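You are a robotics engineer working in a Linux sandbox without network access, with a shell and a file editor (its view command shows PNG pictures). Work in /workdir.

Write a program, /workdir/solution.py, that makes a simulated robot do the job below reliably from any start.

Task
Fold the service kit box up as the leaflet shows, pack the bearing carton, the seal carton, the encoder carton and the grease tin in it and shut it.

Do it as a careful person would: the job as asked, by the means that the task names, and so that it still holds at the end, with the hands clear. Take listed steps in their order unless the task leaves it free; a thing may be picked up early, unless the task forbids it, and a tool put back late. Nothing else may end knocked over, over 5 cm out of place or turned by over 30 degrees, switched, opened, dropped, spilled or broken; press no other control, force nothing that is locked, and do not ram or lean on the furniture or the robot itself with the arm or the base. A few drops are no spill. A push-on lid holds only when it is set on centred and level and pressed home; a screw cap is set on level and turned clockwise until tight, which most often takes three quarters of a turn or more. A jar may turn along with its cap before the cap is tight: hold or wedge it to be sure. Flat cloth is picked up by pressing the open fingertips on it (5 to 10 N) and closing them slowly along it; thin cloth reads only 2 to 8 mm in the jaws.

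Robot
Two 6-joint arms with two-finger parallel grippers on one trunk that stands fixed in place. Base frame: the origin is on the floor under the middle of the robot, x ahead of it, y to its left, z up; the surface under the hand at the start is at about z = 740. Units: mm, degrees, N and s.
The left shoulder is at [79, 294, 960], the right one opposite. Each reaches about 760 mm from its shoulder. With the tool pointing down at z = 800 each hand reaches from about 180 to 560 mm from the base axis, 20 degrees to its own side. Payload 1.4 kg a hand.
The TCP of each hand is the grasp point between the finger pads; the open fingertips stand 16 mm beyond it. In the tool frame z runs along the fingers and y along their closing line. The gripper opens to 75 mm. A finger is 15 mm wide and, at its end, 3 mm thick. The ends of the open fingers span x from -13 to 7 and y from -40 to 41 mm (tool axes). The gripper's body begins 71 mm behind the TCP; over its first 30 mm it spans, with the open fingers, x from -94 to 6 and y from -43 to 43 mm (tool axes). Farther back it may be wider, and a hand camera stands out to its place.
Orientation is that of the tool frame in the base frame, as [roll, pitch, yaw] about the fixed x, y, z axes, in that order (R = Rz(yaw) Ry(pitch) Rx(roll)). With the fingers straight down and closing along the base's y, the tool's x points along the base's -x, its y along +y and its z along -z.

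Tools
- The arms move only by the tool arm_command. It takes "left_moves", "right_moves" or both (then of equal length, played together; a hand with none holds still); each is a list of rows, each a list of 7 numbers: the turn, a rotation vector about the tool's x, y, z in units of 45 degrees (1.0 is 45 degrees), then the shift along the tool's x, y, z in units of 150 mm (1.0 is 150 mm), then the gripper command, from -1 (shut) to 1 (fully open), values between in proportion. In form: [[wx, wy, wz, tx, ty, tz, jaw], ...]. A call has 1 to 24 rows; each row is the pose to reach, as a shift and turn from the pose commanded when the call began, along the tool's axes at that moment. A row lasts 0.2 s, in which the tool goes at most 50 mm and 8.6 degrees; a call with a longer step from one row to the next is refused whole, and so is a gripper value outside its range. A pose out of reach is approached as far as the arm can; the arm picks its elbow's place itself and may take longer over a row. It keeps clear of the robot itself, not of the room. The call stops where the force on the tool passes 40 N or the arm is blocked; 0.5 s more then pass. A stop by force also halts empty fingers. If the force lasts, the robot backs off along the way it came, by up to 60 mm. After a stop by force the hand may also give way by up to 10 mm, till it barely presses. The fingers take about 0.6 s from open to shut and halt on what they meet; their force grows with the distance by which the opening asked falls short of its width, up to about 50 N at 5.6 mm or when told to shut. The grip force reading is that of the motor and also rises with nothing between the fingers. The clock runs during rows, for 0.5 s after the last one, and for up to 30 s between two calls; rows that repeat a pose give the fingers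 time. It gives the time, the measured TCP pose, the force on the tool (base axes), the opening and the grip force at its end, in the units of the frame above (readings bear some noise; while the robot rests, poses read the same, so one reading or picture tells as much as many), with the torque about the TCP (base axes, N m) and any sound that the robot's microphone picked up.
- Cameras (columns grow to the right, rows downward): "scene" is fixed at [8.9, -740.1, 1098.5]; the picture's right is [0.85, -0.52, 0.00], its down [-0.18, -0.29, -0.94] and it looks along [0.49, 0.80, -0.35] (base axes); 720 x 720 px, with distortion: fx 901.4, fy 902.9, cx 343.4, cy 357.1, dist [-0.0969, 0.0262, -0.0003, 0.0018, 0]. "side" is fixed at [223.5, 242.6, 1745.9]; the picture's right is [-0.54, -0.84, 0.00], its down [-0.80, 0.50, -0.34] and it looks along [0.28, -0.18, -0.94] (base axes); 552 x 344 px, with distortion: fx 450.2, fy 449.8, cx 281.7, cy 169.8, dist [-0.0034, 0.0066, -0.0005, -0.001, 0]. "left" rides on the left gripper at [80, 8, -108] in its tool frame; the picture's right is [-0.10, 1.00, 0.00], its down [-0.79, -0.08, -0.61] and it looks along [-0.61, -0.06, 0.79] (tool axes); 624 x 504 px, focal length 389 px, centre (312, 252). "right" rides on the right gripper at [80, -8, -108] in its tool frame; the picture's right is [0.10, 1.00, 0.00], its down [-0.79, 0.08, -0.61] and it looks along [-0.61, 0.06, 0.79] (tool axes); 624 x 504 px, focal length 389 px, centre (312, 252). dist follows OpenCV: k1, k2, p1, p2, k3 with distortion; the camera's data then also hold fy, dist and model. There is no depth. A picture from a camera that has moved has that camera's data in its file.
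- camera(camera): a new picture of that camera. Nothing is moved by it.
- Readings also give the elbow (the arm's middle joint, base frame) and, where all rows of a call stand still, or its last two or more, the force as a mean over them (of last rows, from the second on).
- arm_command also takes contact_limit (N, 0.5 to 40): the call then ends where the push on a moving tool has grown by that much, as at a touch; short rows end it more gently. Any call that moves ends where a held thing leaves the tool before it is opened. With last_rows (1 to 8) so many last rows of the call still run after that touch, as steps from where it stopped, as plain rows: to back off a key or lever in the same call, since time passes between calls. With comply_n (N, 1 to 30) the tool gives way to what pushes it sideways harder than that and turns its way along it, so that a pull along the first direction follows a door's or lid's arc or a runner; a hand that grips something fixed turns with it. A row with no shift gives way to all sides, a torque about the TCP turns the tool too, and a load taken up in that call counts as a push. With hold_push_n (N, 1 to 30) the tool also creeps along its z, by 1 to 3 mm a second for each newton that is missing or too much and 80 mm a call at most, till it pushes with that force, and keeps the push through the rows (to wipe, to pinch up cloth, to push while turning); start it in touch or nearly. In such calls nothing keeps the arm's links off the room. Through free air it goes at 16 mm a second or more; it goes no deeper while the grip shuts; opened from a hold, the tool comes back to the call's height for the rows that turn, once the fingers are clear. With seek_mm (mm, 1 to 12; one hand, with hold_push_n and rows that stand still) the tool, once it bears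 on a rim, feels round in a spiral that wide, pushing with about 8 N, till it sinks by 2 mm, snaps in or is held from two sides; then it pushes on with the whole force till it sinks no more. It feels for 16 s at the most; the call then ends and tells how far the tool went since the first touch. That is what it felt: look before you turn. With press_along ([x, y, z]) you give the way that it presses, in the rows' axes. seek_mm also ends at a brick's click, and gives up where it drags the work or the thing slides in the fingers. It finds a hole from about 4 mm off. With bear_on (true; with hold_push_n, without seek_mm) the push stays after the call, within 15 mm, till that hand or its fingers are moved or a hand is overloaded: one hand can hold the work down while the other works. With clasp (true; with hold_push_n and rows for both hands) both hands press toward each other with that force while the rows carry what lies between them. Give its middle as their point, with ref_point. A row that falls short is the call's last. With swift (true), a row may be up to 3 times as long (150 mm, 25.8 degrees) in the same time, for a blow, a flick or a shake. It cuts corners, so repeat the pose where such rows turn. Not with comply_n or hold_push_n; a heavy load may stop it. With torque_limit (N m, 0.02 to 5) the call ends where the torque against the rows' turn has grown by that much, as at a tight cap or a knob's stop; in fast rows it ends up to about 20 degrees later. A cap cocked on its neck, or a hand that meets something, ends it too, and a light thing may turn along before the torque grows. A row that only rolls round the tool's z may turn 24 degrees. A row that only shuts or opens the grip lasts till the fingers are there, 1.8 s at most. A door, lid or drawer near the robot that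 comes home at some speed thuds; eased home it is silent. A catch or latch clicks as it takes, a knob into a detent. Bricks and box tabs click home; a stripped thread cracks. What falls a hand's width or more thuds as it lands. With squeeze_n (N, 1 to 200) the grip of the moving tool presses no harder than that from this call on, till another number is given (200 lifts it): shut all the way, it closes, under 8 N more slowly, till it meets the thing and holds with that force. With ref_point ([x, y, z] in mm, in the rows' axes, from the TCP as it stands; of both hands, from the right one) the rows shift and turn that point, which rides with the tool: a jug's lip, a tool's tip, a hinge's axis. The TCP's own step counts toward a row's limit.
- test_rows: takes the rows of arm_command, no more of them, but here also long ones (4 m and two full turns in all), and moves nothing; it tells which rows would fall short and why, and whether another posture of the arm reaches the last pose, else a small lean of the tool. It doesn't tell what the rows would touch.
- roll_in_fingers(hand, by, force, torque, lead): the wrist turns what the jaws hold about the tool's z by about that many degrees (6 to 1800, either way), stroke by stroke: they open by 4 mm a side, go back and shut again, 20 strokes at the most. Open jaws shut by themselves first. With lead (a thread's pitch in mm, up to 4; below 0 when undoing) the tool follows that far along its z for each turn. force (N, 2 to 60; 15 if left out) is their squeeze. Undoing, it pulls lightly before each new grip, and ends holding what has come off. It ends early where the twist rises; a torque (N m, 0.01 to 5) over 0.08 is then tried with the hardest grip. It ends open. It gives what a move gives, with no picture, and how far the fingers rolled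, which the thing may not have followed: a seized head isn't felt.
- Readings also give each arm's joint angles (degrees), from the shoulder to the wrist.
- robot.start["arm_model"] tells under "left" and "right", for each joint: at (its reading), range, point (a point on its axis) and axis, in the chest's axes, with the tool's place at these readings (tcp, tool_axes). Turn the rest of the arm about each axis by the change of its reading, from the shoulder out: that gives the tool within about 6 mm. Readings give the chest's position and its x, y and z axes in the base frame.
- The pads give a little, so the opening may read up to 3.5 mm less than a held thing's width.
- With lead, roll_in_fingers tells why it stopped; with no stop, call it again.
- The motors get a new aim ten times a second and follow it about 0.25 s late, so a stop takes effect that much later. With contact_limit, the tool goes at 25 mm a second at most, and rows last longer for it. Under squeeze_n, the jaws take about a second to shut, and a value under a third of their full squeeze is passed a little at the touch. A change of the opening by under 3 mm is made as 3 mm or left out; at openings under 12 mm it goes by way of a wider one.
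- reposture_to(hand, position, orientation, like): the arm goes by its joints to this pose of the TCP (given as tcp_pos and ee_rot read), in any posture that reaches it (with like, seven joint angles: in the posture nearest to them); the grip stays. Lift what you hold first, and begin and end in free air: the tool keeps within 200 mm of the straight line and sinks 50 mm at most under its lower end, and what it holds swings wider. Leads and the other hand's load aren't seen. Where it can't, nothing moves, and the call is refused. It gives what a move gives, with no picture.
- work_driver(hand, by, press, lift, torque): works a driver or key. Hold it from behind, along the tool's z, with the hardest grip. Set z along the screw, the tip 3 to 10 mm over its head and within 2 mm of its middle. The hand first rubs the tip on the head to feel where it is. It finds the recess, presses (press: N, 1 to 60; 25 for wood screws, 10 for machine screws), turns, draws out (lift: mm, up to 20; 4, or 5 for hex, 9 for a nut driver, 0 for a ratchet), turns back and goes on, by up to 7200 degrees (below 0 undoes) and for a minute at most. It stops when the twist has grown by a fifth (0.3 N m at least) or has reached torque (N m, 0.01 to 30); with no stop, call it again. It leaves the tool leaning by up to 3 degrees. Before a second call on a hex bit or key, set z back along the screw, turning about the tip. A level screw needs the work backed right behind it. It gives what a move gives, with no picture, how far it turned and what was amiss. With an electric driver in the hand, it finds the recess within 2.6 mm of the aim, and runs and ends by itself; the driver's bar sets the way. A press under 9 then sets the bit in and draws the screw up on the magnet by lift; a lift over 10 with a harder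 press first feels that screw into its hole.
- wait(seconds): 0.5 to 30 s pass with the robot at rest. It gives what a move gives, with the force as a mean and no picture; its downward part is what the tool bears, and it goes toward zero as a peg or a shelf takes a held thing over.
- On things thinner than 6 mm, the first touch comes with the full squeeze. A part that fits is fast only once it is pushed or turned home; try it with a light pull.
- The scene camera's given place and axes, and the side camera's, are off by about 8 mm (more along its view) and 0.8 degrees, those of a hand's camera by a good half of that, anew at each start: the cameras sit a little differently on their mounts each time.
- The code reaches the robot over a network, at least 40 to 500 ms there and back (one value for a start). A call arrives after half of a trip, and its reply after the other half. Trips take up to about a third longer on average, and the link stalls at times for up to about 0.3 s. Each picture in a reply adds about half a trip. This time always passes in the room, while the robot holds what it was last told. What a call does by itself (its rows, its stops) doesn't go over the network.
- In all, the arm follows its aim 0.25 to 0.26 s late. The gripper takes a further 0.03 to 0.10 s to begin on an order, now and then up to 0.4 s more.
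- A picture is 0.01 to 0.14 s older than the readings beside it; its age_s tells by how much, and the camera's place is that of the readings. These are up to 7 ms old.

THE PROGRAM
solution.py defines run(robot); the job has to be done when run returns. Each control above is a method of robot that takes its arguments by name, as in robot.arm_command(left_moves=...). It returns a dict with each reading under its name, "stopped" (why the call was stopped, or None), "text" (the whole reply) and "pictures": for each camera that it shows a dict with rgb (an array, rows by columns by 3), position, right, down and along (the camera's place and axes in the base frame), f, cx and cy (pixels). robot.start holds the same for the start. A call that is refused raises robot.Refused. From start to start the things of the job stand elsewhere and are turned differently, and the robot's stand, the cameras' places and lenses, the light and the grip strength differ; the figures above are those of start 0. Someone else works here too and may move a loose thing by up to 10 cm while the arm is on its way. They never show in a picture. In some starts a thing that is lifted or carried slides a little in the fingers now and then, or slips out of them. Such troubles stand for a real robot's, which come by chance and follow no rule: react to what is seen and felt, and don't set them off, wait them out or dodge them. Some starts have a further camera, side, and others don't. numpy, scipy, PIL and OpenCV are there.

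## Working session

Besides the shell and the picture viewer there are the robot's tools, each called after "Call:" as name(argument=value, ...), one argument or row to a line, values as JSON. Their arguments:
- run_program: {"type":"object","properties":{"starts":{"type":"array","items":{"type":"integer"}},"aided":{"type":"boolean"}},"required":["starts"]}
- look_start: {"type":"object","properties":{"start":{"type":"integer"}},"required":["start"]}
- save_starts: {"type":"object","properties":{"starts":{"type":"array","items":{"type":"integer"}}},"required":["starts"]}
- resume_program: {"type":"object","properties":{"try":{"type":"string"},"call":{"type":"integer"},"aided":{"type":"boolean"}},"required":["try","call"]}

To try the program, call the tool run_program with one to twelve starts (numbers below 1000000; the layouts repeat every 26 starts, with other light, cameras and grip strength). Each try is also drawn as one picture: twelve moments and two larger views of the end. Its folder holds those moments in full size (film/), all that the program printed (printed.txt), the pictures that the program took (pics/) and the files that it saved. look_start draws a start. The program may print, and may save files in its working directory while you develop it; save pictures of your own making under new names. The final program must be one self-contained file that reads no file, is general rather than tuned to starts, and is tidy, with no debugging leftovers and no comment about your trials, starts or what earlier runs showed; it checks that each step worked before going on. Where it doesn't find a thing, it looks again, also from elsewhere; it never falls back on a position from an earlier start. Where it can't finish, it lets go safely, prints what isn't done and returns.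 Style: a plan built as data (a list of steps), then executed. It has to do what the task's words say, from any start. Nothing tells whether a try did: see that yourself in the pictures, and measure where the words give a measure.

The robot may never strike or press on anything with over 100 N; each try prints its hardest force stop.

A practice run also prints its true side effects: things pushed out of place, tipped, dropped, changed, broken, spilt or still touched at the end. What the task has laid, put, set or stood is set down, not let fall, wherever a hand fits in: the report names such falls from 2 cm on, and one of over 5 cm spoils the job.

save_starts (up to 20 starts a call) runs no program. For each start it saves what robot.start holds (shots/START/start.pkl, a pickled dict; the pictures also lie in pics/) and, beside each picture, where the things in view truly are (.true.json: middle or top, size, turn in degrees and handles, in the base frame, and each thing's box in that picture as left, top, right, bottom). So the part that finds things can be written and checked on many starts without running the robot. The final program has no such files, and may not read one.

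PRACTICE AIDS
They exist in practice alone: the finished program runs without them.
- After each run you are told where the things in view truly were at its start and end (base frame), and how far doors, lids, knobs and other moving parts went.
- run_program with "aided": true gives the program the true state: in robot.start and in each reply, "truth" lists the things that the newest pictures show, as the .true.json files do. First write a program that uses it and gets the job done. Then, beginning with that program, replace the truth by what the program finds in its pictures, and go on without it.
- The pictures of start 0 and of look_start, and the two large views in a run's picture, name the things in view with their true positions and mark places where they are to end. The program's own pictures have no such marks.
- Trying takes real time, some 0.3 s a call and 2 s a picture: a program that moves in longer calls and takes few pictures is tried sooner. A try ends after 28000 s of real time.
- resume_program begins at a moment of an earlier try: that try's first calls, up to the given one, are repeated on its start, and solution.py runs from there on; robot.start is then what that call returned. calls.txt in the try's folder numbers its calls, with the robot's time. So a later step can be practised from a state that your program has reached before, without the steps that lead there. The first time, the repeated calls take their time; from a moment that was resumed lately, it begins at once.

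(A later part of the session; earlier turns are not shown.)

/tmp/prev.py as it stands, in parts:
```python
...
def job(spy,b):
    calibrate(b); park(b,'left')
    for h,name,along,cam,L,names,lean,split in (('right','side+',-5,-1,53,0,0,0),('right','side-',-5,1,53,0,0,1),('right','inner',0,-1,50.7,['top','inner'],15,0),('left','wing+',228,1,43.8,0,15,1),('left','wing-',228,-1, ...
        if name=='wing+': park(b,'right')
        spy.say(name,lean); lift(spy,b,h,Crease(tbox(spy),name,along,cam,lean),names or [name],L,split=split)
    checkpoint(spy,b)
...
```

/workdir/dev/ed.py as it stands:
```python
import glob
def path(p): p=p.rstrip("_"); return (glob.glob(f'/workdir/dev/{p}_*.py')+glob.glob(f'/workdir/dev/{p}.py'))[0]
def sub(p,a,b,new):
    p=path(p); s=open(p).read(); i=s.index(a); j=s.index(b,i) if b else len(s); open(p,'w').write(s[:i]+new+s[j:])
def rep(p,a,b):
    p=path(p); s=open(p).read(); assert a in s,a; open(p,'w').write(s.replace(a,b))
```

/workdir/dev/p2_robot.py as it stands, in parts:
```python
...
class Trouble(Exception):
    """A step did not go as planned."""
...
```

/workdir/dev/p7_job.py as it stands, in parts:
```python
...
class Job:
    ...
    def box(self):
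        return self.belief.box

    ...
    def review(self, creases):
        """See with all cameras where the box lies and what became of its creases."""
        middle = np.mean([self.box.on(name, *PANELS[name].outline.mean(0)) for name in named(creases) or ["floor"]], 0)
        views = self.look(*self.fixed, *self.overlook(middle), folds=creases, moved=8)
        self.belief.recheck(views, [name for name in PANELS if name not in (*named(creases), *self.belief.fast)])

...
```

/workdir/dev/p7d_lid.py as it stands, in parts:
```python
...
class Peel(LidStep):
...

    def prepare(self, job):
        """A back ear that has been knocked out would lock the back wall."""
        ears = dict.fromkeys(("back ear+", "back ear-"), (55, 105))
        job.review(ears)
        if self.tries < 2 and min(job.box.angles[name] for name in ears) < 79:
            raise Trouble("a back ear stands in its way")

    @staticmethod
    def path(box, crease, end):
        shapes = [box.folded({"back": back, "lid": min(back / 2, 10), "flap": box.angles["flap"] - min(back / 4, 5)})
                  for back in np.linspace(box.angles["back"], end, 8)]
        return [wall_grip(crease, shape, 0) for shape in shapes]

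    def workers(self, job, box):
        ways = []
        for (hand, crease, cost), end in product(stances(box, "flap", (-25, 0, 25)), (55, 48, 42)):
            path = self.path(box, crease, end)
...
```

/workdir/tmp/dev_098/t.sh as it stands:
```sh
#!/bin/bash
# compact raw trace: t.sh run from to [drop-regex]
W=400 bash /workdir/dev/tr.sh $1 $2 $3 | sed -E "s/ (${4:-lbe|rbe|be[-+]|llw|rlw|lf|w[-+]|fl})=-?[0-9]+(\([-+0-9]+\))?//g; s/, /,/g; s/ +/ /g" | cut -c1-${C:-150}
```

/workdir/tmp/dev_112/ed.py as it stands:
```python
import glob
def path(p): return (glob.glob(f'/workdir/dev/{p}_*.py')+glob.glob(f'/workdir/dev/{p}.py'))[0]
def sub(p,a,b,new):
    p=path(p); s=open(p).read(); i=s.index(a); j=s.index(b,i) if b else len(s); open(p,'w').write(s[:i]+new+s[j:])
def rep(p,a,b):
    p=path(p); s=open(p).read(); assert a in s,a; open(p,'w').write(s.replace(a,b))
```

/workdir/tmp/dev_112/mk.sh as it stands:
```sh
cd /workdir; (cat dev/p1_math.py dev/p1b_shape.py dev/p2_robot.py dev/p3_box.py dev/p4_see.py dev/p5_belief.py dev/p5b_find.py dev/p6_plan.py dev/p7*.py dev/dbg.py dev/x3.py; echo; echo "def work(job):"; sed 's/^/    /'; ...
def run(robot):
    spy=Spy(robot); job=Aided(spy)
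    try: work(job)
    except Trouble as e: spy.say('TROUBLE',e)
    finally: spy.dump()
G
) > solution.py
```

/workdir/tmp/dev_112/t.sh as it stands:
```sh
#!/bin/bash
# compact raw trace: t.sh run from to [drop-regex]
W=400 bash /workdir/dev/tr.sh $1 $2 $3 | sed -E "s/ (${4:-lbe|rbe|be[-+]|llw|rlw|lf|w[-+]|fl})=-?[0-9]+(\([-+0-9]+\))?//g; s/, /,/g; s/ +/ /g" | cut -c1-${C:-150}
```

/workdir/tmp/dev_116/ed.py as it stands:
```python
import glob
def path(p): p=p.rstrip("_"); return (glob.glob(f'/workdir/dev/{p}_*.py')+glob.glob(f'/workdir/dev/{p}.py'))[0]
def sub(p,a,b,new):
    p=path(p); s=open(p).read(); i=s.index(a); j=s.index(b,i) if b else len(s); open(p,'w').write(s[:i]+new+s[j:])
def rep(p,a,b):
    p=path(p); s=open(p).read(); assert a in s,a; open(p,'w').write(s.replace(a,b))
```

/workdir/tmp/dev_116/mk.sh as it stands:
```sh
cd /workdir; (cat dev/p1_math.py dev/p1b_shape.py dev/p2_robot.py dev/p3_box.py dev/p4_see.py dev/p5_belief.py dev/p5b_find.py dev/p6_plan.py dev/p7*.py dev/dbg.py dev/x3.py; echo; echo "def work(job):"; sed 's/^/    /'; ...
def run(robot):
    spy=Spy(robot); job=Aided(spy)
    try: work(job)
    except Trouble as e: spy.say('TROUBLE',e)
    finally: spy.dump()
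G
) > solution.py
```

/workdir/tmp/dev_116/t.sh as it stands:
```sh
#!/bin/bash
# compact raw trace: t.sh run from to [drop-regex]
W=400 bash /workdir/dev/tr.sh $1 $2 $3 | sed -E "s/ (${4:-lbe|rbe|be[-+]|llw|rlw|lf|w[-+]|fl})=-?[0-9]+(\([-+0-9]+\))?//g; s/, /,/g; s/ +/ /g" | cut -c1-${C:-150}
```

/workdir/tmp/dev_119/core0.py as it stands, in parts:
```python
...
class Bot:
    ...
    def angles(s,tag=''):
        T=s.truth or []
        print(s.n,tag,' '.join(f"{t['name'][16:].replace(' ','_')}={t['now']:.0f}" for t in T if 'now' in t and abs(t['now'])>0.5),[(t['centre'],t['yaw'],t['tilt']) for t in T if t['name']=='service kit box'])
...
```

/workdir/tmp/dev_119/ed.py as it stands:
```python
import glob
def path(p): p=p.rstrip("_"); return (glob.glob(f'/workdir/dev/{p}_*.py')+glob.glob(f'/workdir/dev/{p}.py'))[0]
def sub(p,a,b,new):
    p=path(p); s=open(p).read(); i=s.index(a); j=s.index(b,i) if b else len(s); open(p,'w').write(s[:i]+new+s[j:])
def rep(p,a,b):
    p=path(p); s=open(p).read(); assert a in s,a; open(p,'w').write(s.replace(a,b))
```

```bash
cd /workdir; for s in 0 9 15 24; do bash dev/br.sh 120_start$s | cut -c1-200; tail -1 runs/120_start$s/trace.txt | cut -c1-200; done; C=170 bash dev/t.sh 120_start0 16 60 | head -20
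```

```text
18 pinch top  (R,(-16,1,15),40,1.3) -> 0(+7) @477,-15,-12 to=0(+7) in=9(-9) t=85
35 pinch top  (R,(-16,1,15),40,1.3) -> 0(+15) @476,-14,-12 to=0(+15) in=19(-19) t=110
52 pinch side-  (R,(-55,-1,15),40,1.4) -> 15 @473,-17,-12 to=0(+16) in=19(-19) t=141
69 pinch side-  (R,(-55,-1,15),40,1.3) -> 24 @472,-18,-12 to=0(+16) in=19(-19) t=166
85 pinch side-  (R,(-55,-1,15),40,1.3) -> 30 @471,-17,-12 to=0(+16) in=19(-19) t=190
101 fold side-  (R,(-55,-1,30),0.7) -> 71 {119 LEFT []} 0/0 @477,-18,-11 to=1(+16) in=19(-19) t=222
123 look ssl be+,be- [[-2, -3, -1]] [(264, 0), (392, 0), (185, 0)] box 477,-18,-11 d(-11,-2,-0.1) s-=71 to=1(+16) in=19(-19)  t=222/270/40.1
18 pinch top  (R,(16,1,0),40,2.7) -> -1(+8) @325,62,-9 to=-1(+8) in=10(-10) t=86
36 pinch top  (R,(16,1,0),40,2.8) -> 1(+11) @324,61,-9 to=1(+11) in=12(-12) t=104
49 pinch flap  (L,(-30,-1,0),52,1.0) -> 28 @325,60,-9 to=1(+11) in=12(-12) t=129
66 pinch flap  (L,(-30,-1,0),52,1.0) -> 70 {80 LEFT []} 0/-0(+14) @325,58,-9 be-=-0(+14) to=1(+10) in=12(-12) t=160
84 look ssl be+,be- [[1, -1, 1]] [(310, 0), (335, 0), (162, 0)] box 325,58,-9 d(-10,-3,-0.1) be-=-0(+14) to=1(+10) in=12(-12) fl=70  t=160/218/41.3
18 pinch top  (R,(-16,1,30),40,2.9) -> 1(+7) @495,41,-1 to=1(+7) in=9(-9) t=85
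36 pinch top  (R,(-16,1,30),40,2.9) -> -0(+14) @494,41,-1 to=-0(+14) in=18(-17) t=107
52 pinch flap  (L,(-30,-1,0),40,1.7) -> 17 @496,44,-1 to=-0(+14) in=18(-17) t=130
68 pinch flap  (L,(-30,-1,0),40,1.7) -> 27 @496,41,-1 to=-0(+14) in=17(-17) t=153
84 pinch flap  (L,(-30,-1,0),40,1.7) -> 36 @497,32,-1 to=-0(+14) in=17(-17) t=176
101 fold flap  (L,(-30,-1,15),0.4) -> 64(+8) {120 LEFT []} 0/0 @497,17,-0 to=-0(+14) in=17(-17) t=208
124 look ssl be+,be- [[2, 5, 0]] [(260, 6), (364, 0), (162, 5)] box 497,17,-0 d(-2,1,0.7) to=-0(+14) in=17(-17) fl=64(+4)  t=208/259/41.9
18 pinch top  (L,(16,-1,15),40,1.1) -> -0(+8) @424,95,180 to=-0(+8) in=9(-9) t=85
34 pinch top  (L,(16,-1,15),40,1.1) -> -0(+15) @423,92,181 to=-0(+15) in=18(-17) t=110
51 pinch side+  (L,(-28,1,30),40,1.3) -> 2 @423,94,181 to=-0(+15) in=18(-17) t=137
67 pinch side+  (L,(-28,1,30),40,1.3) -> 14 @423,94,181 to=-0(+16) in=18(-17) t=163
83 pinch side+  (L,(55,1,15),40,1.3) -> 23 @421,94,181 to=-0(+16) in=18(-17) t=191
100 pinch side+  (L,(55,1,15),40,1.3) -> 34 @423,95,180 to=0(+16) in=18(-17) t=217
117 fold side+  (L,(0,1,30),0.7) -> 68 {135 LEFT []} 0/0 @425,96,180 to=0(+16) in=17(-17) t=253
139 look ssr be+,be- [[3, -2, 0]] [(295, 26), (450, 0), (193, 0)] box 425,96,180 d(-4,4,0.3) s+=68 to=0(+16) in=17(-17)  t=253/285/41.3
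16 survey box 477,-14,-12 d(-9,-0,-0.1) edge 290.0 [(319,2),(83,10),(240,2),(507,0),(171,4),(166,1),(48,3),(24,0),(207,2),(262,0),(178,0),(182,0)] [('l',[842.0,2.0]),('e'
16 CHECKPOINT 16
18 == pinch top [('right',[(-16,1,15),40],1.3)]
20 look r [[0,0,0]] [(104,0)] box 476,-14,-12 d(-10,0,0.1) 
27 touch out (58,-5) in (-6,-2) ph-3 w64 S4 [1,-2,11] 31mm 4° | [1,-1,0] @485,-15,-12
29 roll out (59,-7) in (-3,-5) ph-2 w62 S14 [-1,-2,22] 68mm 11° | [1,0,0] @485,-15,-12
30 roll out (43,27) in (1,-3) ph36 w53 S14 [2,-6,18] 73mm 11° | [1,0,1] iw=29 wt=13 @486,-14,-12
33 look r to [[0,2,0]] [(106,1),(260,0)] box 477,-15,-12 d(-8,-1,-0.1) to=0(+7) in=9(-9) 
35 == pinch top [('right',[(-16,1,15),40],1.3)]
37 look r [[1,0,0]] [(109,1)] box 477,-15,-12 d(-8,-1,-0.2) to=0(+7) in=9(-9) 
44 touch out (56,-5) in (-6,-3) ph-2 w62 S6 [-5,-3,10] 31mm 4° | [1,-1,0] iw=9 @485,-15,-12
46 roll out (56,-7) in (-2,-5) ph-2 w58 S14 [2,-3,20] 68mm 11° | [0,0,0] iw=9 @485,-15,-12
47 roll out (41,26) in (4,-2) ph37 w46 S15 [6,-3,16] 74mm 11° | [1,0,1] iw=44 wt=7 @485,-14,-12
50 look r to [[0,-1,0]] [(84,1),(253,1)] box 476,-14,-12 d(-9,-0,-0.2) to=0(+15) in=19(-19) 
50 CHECKPOINT 50
52 == pinch side- [('right',[(-55,-1,15),40],1.4)]
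55 look r [[1,4,0]] [(188,0)] box 475,-17,-12 d(-10,-3,0.3) to=0(+15) in=19(-19) 
```

```bash
cd /workdir; cat > tmp/e2.py <<'EOF'
from ed import *
sub('p7d','        ears = dict.fromkeys(("back ear+"','    @staticmethod\n    def path(box, crease, end)','''        for ear in ("back ear+", "back ear-") * (self.tries < 2):
            job.review({ear: (55, 105)})
            if job.box.angles[ear] < 79:
                raise Trouble("a back ear stands in its way")

''')
EOF
cd dev; PYTHONPATH=. python3 ../tmp/e2.py; cd ..; bash dev/mk.sh < tmp/full.txt; python3 -c "import solution"
```

```text
(no output)
```

Call:
run_program(
  starts=[16,18,19,20,21,23,24,25,6,7,15,13],
  aided=true,
)

```text
start 16: the program ran to its end; ended at 2002 s after 995 calls; force stops 0; side effects: none; picture: runs/121_start16/film.png
truly, at the start (base frame, mm): service kit box middle [457.0, -97.0, 741.0], turned 16.0 degrees; bearing carton middle [314.0, -314.0, 748.0], turned -46.0 degrees; service kit box inside top [456.0, -96.0, 743.0], turned 16.0 degrees; seal carton middle [444.0, -500.0, 748.0], turned 89.0 degrees; encoder carton middle [329.0, 366.0, 749.0], turned -92.0 degrees; grease tin middle [468.0, 282.0, 749.0], turned -173.0 degrees; service kit box left side middle [343.0, -130.0, 741.0], turned to 0.0 degrees (shut 90.0, open 0.0); service kit box left front ear middle [373.0, -233.0, 741.0], turned to -0.0 degrees (shut 90.0, open 0.0); service kit box front wall middle [486.0, -201.0, 741.0], turned to -0.0 degrees (shut 90.0, open 0.0); service kit box wall top middle [494.0, -230.0, 741.0], turned to -0.0 degrees (shut 90.0, open 0.0); service kit box left back ear middle [314.0, -26.0, 741.0], turned to 0.0 degrees (shut 90.0, open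 0.0); service kit box inner wall middle [502.0, -259.0, 741.0], turned to -0.0 degrees (shut 90.0, open 0.0); service kit box left lid wing middle [295.0, 80.0, 741.0], turned to 0.0 degrees (shut 90.0, open 0.0); service kit box back wall middle [427.0, 7.0, 741.0], turned to -0.0 degrees (shut 90.0, open 0.0); service kit box lid middle [399.0, 106.0, 741.0], turned to 0.0 degrees (shut 90.0, open 0.0); service kit box lid flap middle [372.0, 201.0, 741.0], turned to 0.0 degrees (shut 90.0, open 0.0)
truly, at the end (base frame, mm): service kit box middle [413.0, -42.0, 741.0], turned -1.0 degrees; bearing carton middle [368.0, -73.0, 751.0], turned 89.0 degrees; service kit box inside top [413.0, -40.0, 743.0], turned -1.0 degrees; seal carton middle [448.0, -72.0, 751.0], turned 179.0 degrees; encoder carton middle [374.0, -9.0, 752.0], turned 89.0 degrees; grease tin middle [454.0, -8.0, 752.0], turned 97.0 degrees; service kit box wall top middle [411.0, -120.0, 795.0], turned to 74.8 degrees (shut 90.0, open 0.0); service kit box front wall middle [411.0, -124.0, 768.0], turned to 89.7 degrees (shut 90.0, open 0.0); service kit box inner wall middle [411.0, -117.0, 770.0], turned to 104.1 degrees (shut 90.0, open 0.0); service kit box lid flap middle [411.0, -112.0, 770.0], turned to 86.6 degrees (shut 90.0, open 0.0); service kit box lid middle [413.0, -35.0, 793.0], turned to 93.2 degrees (shut 90.0, open 0.0); service kit box left lid wing middle [326.0, -36.0, 773.0], turned to 90.4 degrees (shut 90.0, open 0.0); service kit box left side middle [321.0, -40.0, 768.0], turned to 89.5 degrees (shut 90.0, open 0.0); service kit box back wall middle [414.0, 41.0, 768.0], turned to 87.7 degrees (shut 90.0, open 0.0); service kit box right back ear middle [477.0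, 35.0, 768.0], turned to 89.5 degrees (shut 90.0, open 0.0); service kit box right lid wing middle [499.0, -40.0, 773.0], turned to 93.1 degrees (shut 90.0, open 0.0)
truly, parts that move: service kit box left side turns from 90 (shut) to 0 (open) degrees: 0 at the start, 0 to 145.5 on the way, 89.5 at the end; service kit box left front ear turns from 90 (shut) to 0 (open) degrees: -0 at the start, -26.2 to 156.3 on the way, 89.6 at the end; service kit box front wall turns from 90 (shut) to 0 (open) degrees: -0 at the start, -0.4 to 90.6 on the way, 89.7 at the end; service kit box wall top turns from 90 (shut) to 0 (open) degrees: -0 at the start, -0.6 to 79.7 on the way, 74.8 at the end; service kit box left back ear turns from 90 (shut) to 0 (open) degrees: 0 at the start, -26.1 to 155.9 on the way, 89.5 at the end; service kit box inner wall turns from 90 (shut) to 0 (open) degrees: -0 at the start, -0.1 to 125.3 on the way, 104.1 at the end; service kit box left lid wing turns from 90 (shut) to 0 (open) degrees: 0 at the start, 0 to 161.9 on the way, 90.4 at the end; service kit box back wall turns from 90 (shut) to 0 (open) degrees: -0 at the start, -2.3 to 90.5 on the way, 87.7 at the end

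start 18: the program ran to its end; ended at 2105 s after 987 calls; force stops 1, the hardest at 55 N; side effects: none; picture: runs/121_start18/film.png
truly, at the start (base frame, mm): service kit box middle [416.0, -52.0, 741.0], turned -27.0 degrees; bearing carton middle [467.0, -306.0, 748.0], turned 104.0 degrees; service kit box inside top [416.0, -50.0, 743.0], turned -27.0 degrees; seal carton middle [620.0, -286.0, 748.0], turned 110.0 degrees; encoder carton middle [412.0, 479.0, 749.0], turned 24.0 degrees; grease tin middle [404.0, 397.0, 749.0], turned -37.0 degrees; service kit box front wall middle [366.0, -148.0, 741.0], turned to -0.0 degrees (shut 90.0, open 0.0); service kit box left lid wing middle [419.0, 188.0, 741.0], turned to 0.0 degrees (shut 90.0, open 0.0); service kit box left front ear middle [261.0, -93.0, 741.0], turned to -0.0 degrees (shut 90.0, open 0.0); service kit box wall top middle [352.0, -174.0, 741.0], turned to 0.0 degrees (shut 90.0, open 0.0); service kit box inner wall middle [338.0, -201.0, 741.0], turned to 0.0 degrees (shut 90.0, open 0.0); service kit box left back ear middle [360.0, 98.0, 741.0], turned to 0.0 degrees (shut 90.0, open 0.0); service kit box left side middle [311.0, 3.0, 741.0], turned to -0.0 degrees (shut 90.0, open 0.0); service kit box lid middle [513.0, 136.0, 741.0], turned to -0.0 degrees (shut 90.0, open 0.0); service kit box right front ear middle [471.0, -202.0, 741.0], turned to -0.0 degrees (shut 90.0, open 0.0); service kit box lid flap middle [558.0, 223.0, 741.0], turned to 0.0 degrees (shut 90.0, open 0.0)
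truly, at the end (base frame, mm): service kit box middle [442.0, -9.0, 741.0], turned 1.0 degrees; bearing carton middle [398.0, -39.0, 751.0], turned -90.0 degrees; service kit box inside top [442.0, -8.0, 743.0], turned 1.0 degrees; seal carton middle [478.0, -45.0, 751.0], turned -179.0 degrees; encoder carton middle [401.0, 24.0, 752.0], turned -89.0 degrees; grease tin middle [481.0, 26.0, 752.0], turned -141.0 degrees; service kit box wall top middle [443.0, -88.0, 795.0], turned to 75.1 degrees (shut 90.0, open 0.0); service kit box front wall middle [443.0, -91.0, 768.0], turned to 89.7 degrees (shut 90.0, open 0.0); service kit box inner wall middle [443.0, -84.0, 770.0], turned to 103.9 degrees (shut 90.0, open 0.0); service kit box left back ear middle [379.0, 68.0, 768.0], turned to 89.5 degrees (shut 90.0, open 0.0); service kit box lid flap middle [443.0, -79.0, 767.0], turned to 85.6 degrees (shut 90.0, open 0.0); service kit box back wall middle [441.0, 73.0, 768.0], turned to 87.8 degrees (shut 90.0, open 0.0); service kit box right back ear middle [503.0, 70.0, 768.0], turned to 89.5 degrees (shut 90.0, open 0.0); service kit box left side middle [350.0, -11.0, 768.0], turned to 89.7 degrees (shut 90.0, open 0.0); service kit box left lid wing middle [356.0, -6.0, 771.0], turned to 93.3 degrees (shut 90.0, open 0.0); service kit box lid middle [442.0, -2.0, 792.0], turned to 94.3 degrees (shut 90.0, open 0.0)
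truly, parts that move: service kit box front wall turns from 90 (shut) to 0 (open) degrees: -0 at the start, -0.4 to 91.6 on the way, 89.7 at the end; service kit box left lid wing turns from 90 (shut) to 0 (open) degrees: 0 at the start, 0 to 160.8 on the way, 93.3 at the end; service kit box left front ear turns from 90 (shut) to 0 (open) degrees: -0 at the start, -36.8 to 155.8 on the way, 89.6 at the end; service kit box wall top turns from 90 (shut) to 0 (open) degrees: 0 at the start, -1.4 to 80.2 on the way, 75.1 at the end; service kit box inner wall turns from 90 (shut) to 0 (open) degrees: 0 at the start, -0.4 to 122.7 on the way, 103.9 at the end; service kit box left back ear turns from 90 (shut) to 0 (open) degrees: 0 at the start, -36.7 to 156.4 on the way, 89.5 at the end; service kit box left side turns from 90 (shut) to 0 (open) degrees: -0 at the start, -0 to 149.4 on the way, 89.7 at the end; service kit box lid turns from 90 (shut) to 0 (open) degrees: -0 at the start, -1 to 94.3 on the way, 94.3 at the end
fold wing-: stopped in row 9 (left hand): the force on the tool passed its limit at 55 N (the readings are from after the stop); the commanded pose is now the measured one

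start 19: the program ran to its end; ended at 324 s after 143 calls; force stops 0; side effects: none; picture: runs/121_start19/film.png
truly, at the start (base frame, mm): service kit box middle [408.0, -65.0, 741.0], turned 6.0 degrees; bearing carton middle [395.0, -310.0, 748.0], turned -80.0 degrees; service kit box inside top [408.0, -63.0, 743.0], turned 6.0 degrees; seal carton middle [577.0, -257.0, 748.0], turned -75.0 degrees; encoder carton middle [544.0, 314.0, 749.0], turned -78.0 degrees; grease tin middle [342.0, 326.0, 749.0], turned -146.0 degrees; service kit box left front ear middle [301.0, -183.0, 741.0], turned to -0.0 degrees (shut 90.0, open 0.0); service kit box left lid wing middle [280.0, 138.0, 741.0], turned to 0.0 degrees (shut 90.0, open 0.0); service kit box lid middle [387.0, 145.0, 741.0], turned to 0.0 degrees (shut 90.0, open 0.0); service kit box wall top middle [421.0, -202.0, 741.0], turned to -0.0 degrees (shut 90.0, open 0.0); service kit box front wall middle [418.0, -173.0, 741.0], turned to -0.0 degrees (shut 90.0, open 0.0); service kit box left back ear middle [280.0, 31.0, 741.0], turned to 0.0 degrees (shut 90.0, open 0.0); service kit box inner wall middle [424.0, -232.0, 741.0], turned to -0.0 degrees (shut 90.0, open 0.0); service kit box back wall middle [397.0, 43.0, 741.0], turned to -0.0 degrees (shut 90.0, open 0.0); service kit box left side middle [290.0, -76.0, 741.0], turned to 0.0 degrees (shut 90.0, open 0.0); service kit box lid flap middle [378.0, 243.0, 741.0], turned to 0.0 degrees (shut 90.0, open 0.0)
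truly, at the end (base frame, mm): service kit box middle [402.0, -69.0, 741.0], turned 5.0 degrees; bearing carton middle [395.0, -310.0, 748.0], turned -80.0 degrees; service kit box inside top [402.0, -68.0, 743.0], turned 5.0 degrees; seal carton middle [577.0, -257.0, 748.0], turned -75.0 degrees; encoder carton middle [544.0, 314.0, 749.0], turned -78.0 degrees; grease tin middle [342.0, 326.0, 749.0], turned -146.0 degrees; service kit box lid flap middle [375.0, 239.0, 742.0], turned to 0.0 degrees (shut 90.0, open 0.0); service kit box inner wall middle [417.0, -235.0, 750.0], turned to 18.6 degrees (shut 90.0, open 0.0); service kit box left front ear middle [295.0, -187.0, 747.0], turned to 0.1 degrees (shut 90.0, open 0.0); service kit box wall top middle [414.0, -207.0, 742.0], turned to -0.6 degrees (shut 90.0, open 0.0); service kit box front wall middle [412.0, -177.0, 742.0], turned to 0.1 degrees (shut 90.0, open 0.0); service kit box lid middle [384.0, 141.0, 741.0], turned to -0.0 degrees (shut 90.0, open 0.0); service kit box left lid wing middle [277.0, 135.0, 742.0], turned to 0.2 degrees (shut 90.0, open 0.0); service kit box right lid wing middle [491.0, 154.0, 742.0], turned to 0.0 degrees (shut 90.0, open 0.0); service kit box left side middle [285.0, -79.0, 747.0], turned to 12.8 degrees (shut 90.0, open 0.0); service kit box right front ear middle [529.0, -166.0, 742.0], turned to 0.0 degrees (shut 90.0, open 0.0)
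truly, parts that move: service kit box left front ear turns from 90 (shut) to 0 (open) degrees: -0 at the start, -0 to 0.1 on the way, 0.1 at the end; service kit box left lid wing turns from 90 (shut) to 0 (open) degrees: 0 at the start, 0 to 0.2 on the way, 0.2 at the end; service kit box lid turns from 90 (shut) to 0 (open) degrees: 0 at the start, 0 to 0 on the way, -0 at the end; service kit box wall top turns from 90 (shut) to 0 (open) degrees: -0 at the start, -0.6 to 14 on the way, -0.6 at the end; service kit box front wall turns from 90 (shut) to 0 (open) degrees: -0 at the start, -0.2 to 0.2 on the way, 0.1 at the end; service kit box left back ear turns from 90 (shut) to 0 (open) degrees: 0 at the start, 0 to 0.3 on the way, 0.3 at the end; service kit box inner wall turns from 90 (shut) to 0 (open) degrees: -0 at the start, -0 to 45.2 on the way, 18.6 at the end; service kit box back wall turns from 90 (shut) to 0 (open) degrees: -0 at the start, -0 to 0.1 on the way, 0 at the end
pinch side-: it is out of reach
pinch side-: it is out of reach
pinch side-: it is out of reach
pinch side-: it is out of reach
pinch side-: it is out of reach
pinch side-: it is out of reach

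start 20: the program ran to its end; ended at 2172 s after 1073 calls; force stops 0; side effects: none; picture: runs/121_start20/film.png
truly, at the start (base frame, mm): service kit box middle [460.0, -165.0, 741.0], turned 24.0 degrees; bearing carton middle [521.0, -507.0, 748.0], turned -85.0 degrees; service kit box inside top [460.0, -163.0, 743.0], turned 24.0 degrees; seal carton middle [537.0, -420.0, 748.0], turned -171.0 degrees; encoder carton middle [372.0, 332.0, 749.0], turned 11.0 degrees; grease tin middle [510.0, 288.0, 749.0], turned 126.0 degrees; service kit box left side middle [353.0, -214.0, 741.0], turned to 0.0 degrees (shut 90.0, open 0.0); service kit box left front ear middle [397.0, -311.0, 741.0], turned to -0.0 degrees (shut 90.0, open 0.0); service kit box left back ear middle [309.0, -115.0, 741.0], turned to 0.0 degrees (shut 90.0, open 0.0); service kit box left lid wing middle [274.0, -14.0, 741.0], turned to 0.0 degrees (shut 90.0, open 0.0); service kit box lid flap middle [333.0, 117.0, 741.0], turned to 0.0 degrees (shut 90.0, open 0.0); service kit box lid middle [373.0, 28.0, 741.0], turned to -0.0 degrees (shut 90.0, open 0.0); service kit box front wall middle [505.0, -264.0, 741.0], turned to -0.0 degrees (shut 90.0, open 0.0); service kit box back wall middle [416.0, -66.0, 741.0], turned to -0.0 degrees (shut 90.0, open 0.0); service kit box wall top middle [517.0, -291.0, 741.0], turned to -0.0 degrees (shut 90.0, open 0.0); service kit box inner wall middle [529.0, -318.0, 741.0], turned to -0.0 degrees (shut 90.0, open 0.0)
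truly, at the end (base frame, mm): service kit box middle [382.0, -78.0, 741.0], turned -15.0 degrees; bearing carton middle [331.0, -102.0, 751.0], turned -15.0 degrees; service kit box inside top [383.0, -77.0, 743.0], turned -15.0 degrees; seal carton middle [409.0, -118.0, 751.0], turned -104.0 degrees; encoder carton middle [348.0, -38.0, 752.0], turned -105.0 degrees; grease tin middle [428.0, -53.0, 752.0], turned 21.0 degrees; service kit box wall top middle [362.0, -154.0, 795.0], turned to 75.3 degrees (shut 90.0, open 0.0); service kit box front wall middle [361.0, -157.0, 768.0], turned to 89.7 degrees (shut 90.0, open 0.0); service kit box inner wall middle [363.0, -150.0, 770.0], turned to 103.7 degrees (shut 90.0, open 0.0); service kit box lid flap middle [364.0, -146.0, 771.0], turned to 87.0 degrees (shut 90.0, open 0.0); service kit box lid middle [384.0, -71.0, 794.0], turned to 92.8 degrees (shut 90.0, open 0.0); service kit box right lid wing middle [467.0, -97.0, 773.0], turned to 89.8 degrees (shut 90.0, open 0.0); service kit box right side middle [471.0, -102.0, 768.0], turned to 89.7 degrees (shut 90.0, open 0.0); service kit box left lid wing middle [299.0, -52.0, 773.0], turned to 90.2 degrees (shut 90.0, open 0.0); service kit box left side middle [294.0, -54.0, 768.0], turned to 89.7 degrees (shut 90.0, open 0.0); service kit box left back ear middle [342.0, 14.0, 768.0], turned to 89.5 degrees (shut 90.0, open 0.0)
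truly, parts that move: service kit box left side turns from 90 (shut) to 0 (open) degrees: 0 at the start, 0 to 149.8 on the way, 89.7 at the end; service kit box left front ear turns from 90 (shut) to 0 (open) degrees: -0 at the start, -38.4 to 156.6 on the way, 89.6 at the end; service kit box left back ear turns from 90 (shut) to 0 (open) degrees: 0 at the start, -38.3 to 156.4 on the way, 89.5 at the end; service kit box left lid wing turns from 90 (shut) to 0 (open) degrees: 0 at the start, 0 to 160.9 on the way, 90.2 at the end; service kit box lid flap turns from 90 (shut) to 0 (open) degrees: 0 at the start, 0 to 127.4 on the way, 87 at the end; service kit box lid turns from 90 (shut) to 0 (open) degrees: -0 at the start, -0.8 to 93.7 on the way, 92.8 at the end; service kit box front wall turns from 90 (shut) to 0 (open) degrees: -0 at the start, -0.2 to 91.8 on the way, 89.7 at the end; service kit box back wall turns from 90 (shut) to 0 (open) degrees: -0 at the start, -1.6 to 90.5 on the way, 87.7 at the end

start 21: the program ran to its end; ended at 1976 s after 796 calls; force stops 0; side effects: none; picture: runs/121_start21/film.png
truly, at the start (base frame, mm): service kit box middle [488.0, -151.0, 741.0], turned -8.0 degrees; bearing carton middle [508.0, -480.0, 748.0], turned -150.0 degrees; service kit box inside top [489.0, -149.0, 743.0], turned -8.0 degrees; seal carton middle [431.0, -436.0, 748.0], turned 121.0 degrees; encoder carton middle [716.0, 341.0, 749.0], turned -3.0 degrees; grease tin middle [418.0, 253.0, 749.0], turned 5.0 degrees; service kit box left back ear middle [386.0, -28.0, 741.0], turned to 0.0 degrees (shut 90.0, open 0.0); service kit box left lid wing middle [412.0, 76.0, 741.0], turned to 0.0 degrees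 (shut 90.0, open 0.0); service kit box left side middle [371.0, -135.0, 741.0], turned to -0.0 degrees (shut 90.0, open 0.0); service kit box left front ear middle [357.0, -241.0, 741.0], turned to -0.0 degrees (shut 90.0, open 0.0); service kit box back wall middle [503.0, -44.0, 741.0], turned to -0.0 degrees (shut 90.0, open 0.0); service kit box lid middle [518.0, 58.0, 741.0], turned to 0.0 degrees (shut 90.0, open 0.0); service kit box front wall middle [473.0, -258.0, 741.0], turned to -0.0 degrees (shut 90.0, open 0.0); service kit box wall top middle [469.0, -288.0, 741.0], turned to -0.0 degrees (shut 90.0, open 0.0); service kit box inner wall middle [465.0, -317.0, 741.0], turned to -0.0 degrees (shut 90.0, open 0.0); service kit box lid flap middle [531.0, 156.0, 741.0], turned to 0.0 degrees (shut 90.0, open 0.0)
truly, at the end (base frame, mm): service kit box middle [486.0, -91.0, 742.0], turned 45.0 degrees; bearing carton middle [508.0, -480.0, 748.0], turned -150.0 degrees; service kit box inside top [485.0, -90.0, 743.0], turned 45.0 degrees; seal carton middle [431.0, -436.0, 748.0], turned 121.0 degrees; encoder carton middle [716.0, 341.0, 749.0], turned -3.0 degrees; grease tin middle [432.0, 407.0, 749.0], turned -30.0 degrees; service kit box left side middle [421.0, -156.0, 768.0], turned to 89.8 degrees (shut 90.0, open 0.0); service kit box left front ear middle [497.0, -190.0, 768.0], turned to 89.6 degrees (shut 90.0, open 0.0); service kit box right lid wing middle [394.0, 121.0, 762.0], turned to 94.3 degrees (shut 90.0, open 0.0); service kit box lid flap middle [274.0, 120.0, 760.0], turned to 59.0 degrees (shut 90.0, open 0.0); service kit box wall top middle [541.0, -147.0, 795.0], turned to 82.2 degrees (shut 90.0, open 0.0); service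 kit box left back ear middle [388.0, -82.0, 768.0], turned to 95.1 degrees (shut 90.0, open 0.0); service kit box inner wall middle [539.0, -144.0, 769.0], turned to 97.0 degrees (shut 90.0, open 0.0); service kit box front wall middle [544.0, -149.0, 768.0], turned to 89.5 degrees (shut 90.0, open 0.0); service kit box lid middle [336.0, 58.0, 741.0], turned to 0.0 degrees (shut 90.0, open 0.0); service kit box right back ear middle [474.0, 9.0, 769.0], turned to 88.6 degrees (shut 90.0, open 0.0)
truly, parts that move: service kit box left back ear turns from 90 (shut) to 0 (open) degrees: 0 at the start, -66.9 to 162.3 on the way, 95.1 at the end; service kit box left lid wing turns from 90 (shut) to 0 (open) degrees: 0 at the start, 0 to 0.5 on the way, 0.2 at the end; service kit box left side turns from 90 (shut) to 0 (open) degrees: -0 at the start, -0 to 158.4 on the way, 89.8 at the end; service kit box left front ear turns from 90 (shut) to 0 (open) degrees: -0 at the start, -67 to 156.9 on the way, 89.6 at the end; service kit box back wall turns from 90 (shut) to 0 (open) degrees: -0 at the start, -1.6 to 1 on the way, -0 at the end; service kit box lid turns from 90 (shut) to 0 (open) degrees: 0 at the start, -0.4 to 1.7 on the way, 0 at the end; service kit box front wall turns from 90 (shut) to 0 (open) degrees: -0 at the start, -0.2 to 90.6 on the way, 89.5 at the end; service kit box wall top turns from 90 (shut) to 0 (open) degrees: -0 at the start, -1.1 to 82.9 on the way, 82.2 at the end
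pinch wing-: it is out of reach
pinch wing-: it is out of reach
pinch wing-: it is out of reach
pinch wing-: it is out of reach
pinch wing-: it is out of reach
pinch wing-: it is out of reach

start 23: the program ran to its end; ended at 2936 s after 1523 calls; force stops 0; side effects: none; picture: runs/121_start23/film.png
truly, at the start (base frame, mm): service kit box middle [449.0, 16.0, 741.0], turned 37.0 degrees; bearing carton middle [413.0, -463.0, 748.0], turned 133.0 degrees; service kit box inside top [448.0, 18.0, 743.0], turned 37.0 degrees; seal carton middle [473.0, -262.0, 748.0], turned 158.0 degrees; encoder carton middle [347.0, 398.0, 749.0], turned 69.0 degrees; grease tin middle [577.0, 384.0, 749.0], turned -87.0 degrees; service kit box lid middle [321.0, 184.0, 741.0], turned to -0.0 degrees (shut 90.0, open 0.0); service kit box left front ear middle [420.0, -141.0, 741.0], turned to -0.0 degrees (shut 90.0, open 0.0); service kit box back wall middle [383.0, 102.0, 741.0], turned to -0.0 degrees (shut 90.0, open 0.0); service kit box right lid wing middle [404.0, 252.0, 741.0], turned to 0.0 degrees (shut 90.0, open 0.0); service kit box left side middle [355.0, -55.0, 741.0], turned to 0.0 degrees (shut 90.0, open 0.0); service kit box right back ear middle [478.0, 173.0, 741.0], turned to 0.0 degrees (shut 90.0, open 0.0); service kit box left lid wing middle [233.0, 122.0, 741.0], turned to 0.0 degrees (shut 90.0, open 0.0); service kit box lid flap middle [261.0, 263.0, 741.0], turned to 0.0 degrees (shut 90.0, open 0.0); service kit box left back ear middle [290.0, 30.0, 741.0], turned to 0.0 degrees (shut 90.0, open 0.0); service kit box front wall middle [514.0, -70.0, 741.0], turned to -0.0 degrees (shut 90.0, open 0.0)
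truly, at the end (base frame, mm): service kit box middle [476.0, -103.0, 741.0], turned -20.0 degrees; bearing carton middle [420.0, -119.0, 751.0], turned 158.0 degrees; service kit box inside top [476.0, -101.0, 743.0], turned -20.0 degrees; seal carton middle [499.0, -156.0, 751.0], turned -97.0 degrees; encoder carton middle [446.0, -57.0, 752.0], turned -113.0 degrees; grease tin middle [532.0, -84.0, 752.0], turned -121.0 degrees; service kit box wall top middle [448.0, -176.0, 795.0], turned to 80.3 degrees (shut 90.0, open 0.0); service kit box front wall middle [447.0, -179.0, 768.0], turned to 89.6 degrees (shut 90.0, open 0.0); service kit box inner wall middle [450.0, -173.0, 770.0], turned to 98.8 degrees (shut 90.0, open 0.0); service kit box lid flap middle [497.0, -45.0, 932.0], turned to 77.5 degrees (shut 90.0, open 0.0); service kit box left side middle [390.0, -71.0, 768.0], turned to 91.0 degrees (shut 90.0, open 0.0); service kit box left lid wing middle [422.0, 2.0, 856.0], turned to 89.4 degrees (shut 90.0, open 0.0); service kit box right side middle [561.0, -134.0, 768.0], turned to 91.1 degrees (shut 90.0, open 0.0); service kit box lid middle [511.0, -9.0, 857.0], turned to 51.6 degrees (shut 90.0, open 0.0); service kit box right lid wing middle [585.0, -59.0, 856.0], turned to 90.2 degrees (shut 90.0, open 0.0); service kit box left back ear middle [446.0, -7.0, 767.0], turned to 88.2 degrees (shut 90.0, open 0.0)
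truly, parts that move: service kit box lid turns from 90 (shut) to 0 (open) degrees: -0 at the start, -1 to 86.6 on the way, 51.6 at the end; service kit box left front ear turns from 90 (shut) to 0 (open) degrees: -0 at the start, -41.9 to 156.5 on the way, 89.6 at the end; service kit box back wall turns from 90 (shut) to 0 (open) degrees: -0 at the start, -2.3 to 90.5 on the way, 50.2 at the end; service kit box right lid wing turns from 90 (shut) to 0 (open) degrees: 0 at the start, 0 to 169.4 on the way, 90.2 at the end; service kit box left side turns from 90 (shut) to 0 (open) degrees: 0 at the start, 0 to 150.3 on the way, 91 at the end; service kit box right back ear turns from 90 (shut) to 0 (open) degrees: 0 at the start, -37 to 156.6 on the way, 89 at the end; service kit box left lid wing turns from 90 (shut) to 0 (open) degrees: 0 at the start, 0 to 166 on the way, 89.4 at the end; service kit box lid flap turns from 90 (shut) to 0 (open) degrees: 0 at the start, 0 to 157.4 on the way, 77.5 at the end
shut lid: it did not stay shut
shut lid: the flap did not go in
shut lid: it did not stay shut
pack bearing carton: it is out of reach
pack encoder carton: it is out of reach
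pack grease tin: it is out of reach
shut lid: the flap did not go in
pack seal carton: it is not seen in the box
pack encoder carton: it is out of reach
pack grease tin: it is out of reach
shut lid: the flap did not go in
pack bearing carton: it is out of reach
shut lid: the flap did not go in
shut lid: it did not stay shut
shut lid: the flap did not go in

start 24: the program ran to its end; ended at 1936 s after 989 calls; force stops 1, the hardest at 40 N; side effects: none; picture: runs/121_start24/film.png
truly, at the start (base frame, mm): service kit box middle [431.0, 89.0, 741.0], turned -180.0 degrees; bearing carton middle [601.0, -253.0, 748.0], turned -29.0 degrees; service kit box inside top [431.0, 87.0, 743.0], turned -180.0 degrees; seal carton middle [444.0, -308.0, 748.0], turned -114.0 degrees; encoder carton middle [487.0, 438.0, 749.0], turned -34.0 degrees; grease tin middle [538.0, 334.0, 749.0], turned -36.0 degrees; service kit box right front ear middle [313.0, 196.0, 741.0], turned to -0.0 degrees (shut 90.0, open 0.0); service kit box wall top middle [430.0, 227.0, 741.0], turned to -0.0 degrees (shut 90.0, open 0.0); service kit box front wall middle [431.0, 197.0, 741.0], turned to -0.0 degrees (shut 90.0, open 0.0); service kit box inner wall middle [430.0, 256.0, 741.0], turned to -0.0 degrees (shut 90.0, open 0.0); service kit box right side middle [313.0, 88.0, 741.0], turned to 0.0 degrees (shut 90.0, open 0.0); service kit box right back ear middle [314.0, -20.0, 741.0], turned to 0.0 degrees (shut 90.0, open 0.0); service kit box right lid wing middle [325.0, -127.0, 741.0], turned to 0.0 degrees (shut 90.0, open 0.0); service kit box left front ear middle [549.0, 197.0, 741.0], turned to -0.0 degrees (shut 90.0, open 0.0); service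 kit box back wall middle [432.0, -20.0, 741.0], turned to -0.0 degrees (shut 90.0, open 0.0); service kit box lid middle [433.0, -123.0, 741.0], turned to 0.0 degrees (shut 90.0, open 0.0)
truly, at the end (base frame, mm): service kit box middle [485.0, -46.0, 741.0], turned 164.0 degrees; bearing carton middle [534.0, -25.0, 751.0], turned -16.0 degrees; service kit box inside top [484.0, -47.0, 743.0], turned 164.0 degrees; seal carton middle [456.0, -4.0, 751.0], turned -15.0 degrees; encoder carton middle [508.0, -84.0, 752.0], turned -16.0 degrees; grease tin middle [429.0, -68.0, 752.0], turned -127.0 degrees; service kit box right back ear middle [404.0, -105.0, 768.0], turned to 89.5 degrees (shut 90.0, open 0.0); service kit box back wall middle [463.0, -125.0, 768.0], turned to 87.6 degrees (shut 90.0, open 0.0); service kit box left back ear middle [524.0, -138.0, 768.0], turned to 89.5 degrees (shut 90.0, open 0.0); service kit box lid middle [483.0, -52.0, 794.0], turned to 92.7 degrees (shut 90.0, open 0.0); service kit box right lid wing middle [399.0, -26.0, 774.0], turned to 88.1 degrees (shut 90.0, open 0.0); service kit box right side middle [396.0, -21.0, 768.0], turned to 89.8 degrees (shut 90.0, open 0.0); service kit box wall top middle [506.0, 30.0, 795.0], turned to 78.3 degrees (shut 90.0, open 0.0); service kit box front wall middle [507.0, 33.0, 768.0], turned to 89.6 degrees (shut 90.0, open 0.0); service kit box left lid wing middle [566.0, -72.0, 774.0], turned to 93.4 degrees (shut 90.0, open 0.0); service kit box inner wall middle [505.0, 26.0, 770.0], turned to 100.8 degrees (shut 90.0, open 0.0)
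truly, parts that move: service kit box right front ear turns from 90 (shut) to 0 (open) degrees: -0 at the start, -15.2 to 156.2 on the way, 89.6 at the end; service kit box wall top turns from 90 (shut) to 0 (open) degrees: -0 at the start, -0.4 to 84.9 on the way, 78.3 at the end; service kit box front wall turns from 90 (shut) to 0 (open) degrees: -0 at the start, -0.2 to 90.6 on the way, 89.6 at the end; service kit box inner wall turns from 90 (shut) to 0 (open) degrees: -0 at the start, -0.2 to 122.8 on the way, 100.8 at the end; service kit box right side turns from 90 (shut) to 0 (open) degrees: 0 at the start, 0 to 142.1 on the way, 89.8 at the end; service kit box right back ear turns from 90 (shut) to 0 (open) degrees: 0 at the start, -15.2 to 156 on the way, 89.5 at the end; service kit box right lid wing turns from 90 (shut) to 0 (open) degrees: 0 at the start, 0 to 158.9 on the way, 88.1 at the end; service kit box left front ear turns from 90 (shut) to 0 (open) degrees: -0 at the start, -15.9 to 156.8 on the way, 89.8 at the end
pack encoder carton: the fingers did not close on it

start 25: the program ran to its end; ended at 1677 s after 732 calls; force stops 0; side effects: none; picture: runs/121_start25/film.png
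truly, at the start (base frame, mm): service kit box middle [457.0, -28.0, 741.0], turned 0.0 degrees; bearing carton middle [384.0, -449.0, 748.0], turned -152.0 degrees; service kit box inside top [457.0, -27.0, 743.0], turned 0.0 degrees; seal carton middle [611.0, -319.0, 748.0], turned -27.0 degrees; encoder carton middle [603.0, 352.0, 749.0], turned -13.0 degrees; grease tin middle [466.0, 455.0, 749.0], turned -113.0 degrees; service kit box lid flap middle [458.0, 281.0, 741.0], turned to 0.0 degrees (shut 90.0, open 0.0); service kit box left lid wing middle [350.0, 187.0, 741.0], turned to 0.0 degrees (shut 90.0, open 0.0); service kit box inner wall middle [456.0, -196.0, 741.0], turned to -0.0 degrees (shut 90.0, open 0.0); service kit box left front ear middle [338.0, -135.0, 741.0], turned to -0.0 degrees (shut 90.0, open 0.0); service kit box lid middle [458.0, 183.0, 741.0], turned to 0.0 degrees (shut 90.0, open 0.0); service kit box wall top middle [456.0, -167.0, 741.0], turned to -0.0 degrees (shut 90.0, open 0.0); service kit box front wall middle [456.0, -137.0, 741.0], turned to -0.0 degrees (shut 90.0, open 0.0)
truly, at the end (base frame, mm): service kit box middle [444.0, -47.0, 742.0], turned 31.0 degrees; bearing carton middle [384.0, -449.0, 748.0], turned -152.0 degrees; service kit box inside top [443.0, -46.0, 743.0], turned 31.0 degrees; seal carton middle [611.0, -319.0, 748.0], turned -27.0 degrees; encoder carton middle [603.0, 352.0, 749.0], turned -13.0 degrees; grease tin middle [466.0, 455.0, 749.0], turned -113.0 degrees; service kit box lid flap middle [293.0, 208.0, 762.0], turned to 66.7 degrees (shut 90.0, open 0.0); service kit box right lid wing middle [409.0, 181.0, 762.0], turned to 92.9 degrees (shut 90.0, open 0.0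); service kit box left front ear middle [430.0, -147.0, 768.0], turned to 89.6 degrees (shut 90.0, open 0.0); service kit box lid middle [336.0, 135.0, 741.0], turned to 0.0 degrees (shut 90.0, open 0.0); service kit box wall top middle [483.0, -115.0, 795.0], turned to 82.2 degrees (shut 90.0, open 0.0); service kit box left side middle [365.0, -94.0, 768.0], turned to 90.0 degrees (shut 90.0, open 0.0); service kit box front wall middle [485.0, -118.0, 768.0], turned to 89.5 degrees (shut 90.0, open 0.0); service kit box inner wall middle [481.0, -112.0, 769.0], turned to 96.9 degrees (shut 90.0, open 0.0); service kit box left lid wing middle [242.0, 83.0, 742.0], turned to 0.3 degrees (shut 90.0, open 0.0); service kit box right back ear middle [457.0, 53.0, 769.0], turned to 88.1 degrees (shut 90.0, open 0.0)
truly, parts that move: service kit box lid flap turns from 90 (shut) to 0 (open) degrees: 0 at the start, 0 to 125.7 on the way, 66.7 at the end; service kit box left lid wing turns from 90 (shut) to 0 (open) degrees: 0 at the start, 0 to 0.4 on the way, 0.3 at the end; service kit box inner wall turns from 90 (shut) to 0 (open) degrees: -0 at the start, -0.2 to 125.6 on the way, 96.9 at the end; service kit box left front ear turns from 90 (shut) to 0 (open) degrees: -0 at the start, -45.8 to 156.1 on the way, 89.6 at the end; service kit box lid turns from 90 (shut) to 0 (open) degrees: 0 at the start, -0.2 to 1.3 on the way, 0 at the end; service kit box wall top turns from 90 (shut) to 0 (open) degrees: -0 at the start, -1.3 to 83.7 on the way, 82.2 at the end; service kit box front wall turns from 90 (shut) to 0 (open) degrees: -0 at the start, -0.2 to 90.6 on the way, 89.5 at the end; service kit box back wall turns from 90 (shut) to 0 (open) degrees: -0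 at the start, -1.4 to 0.5 on the way, -0 at the end
pinch wing-: it is out of reach
pinch wing-: it is out of reach
pinch wing-: it is out of reach
pinch wing-: it is out of reach
pinch wing-: it is out of reach
pinch wing-: it is out of reach

start 6: the program ran to its end; ended at 1882 s after 1022 calls; force stops 1, the hardest at 48 N; side effects: none; picture: runs/121_start6/film.png
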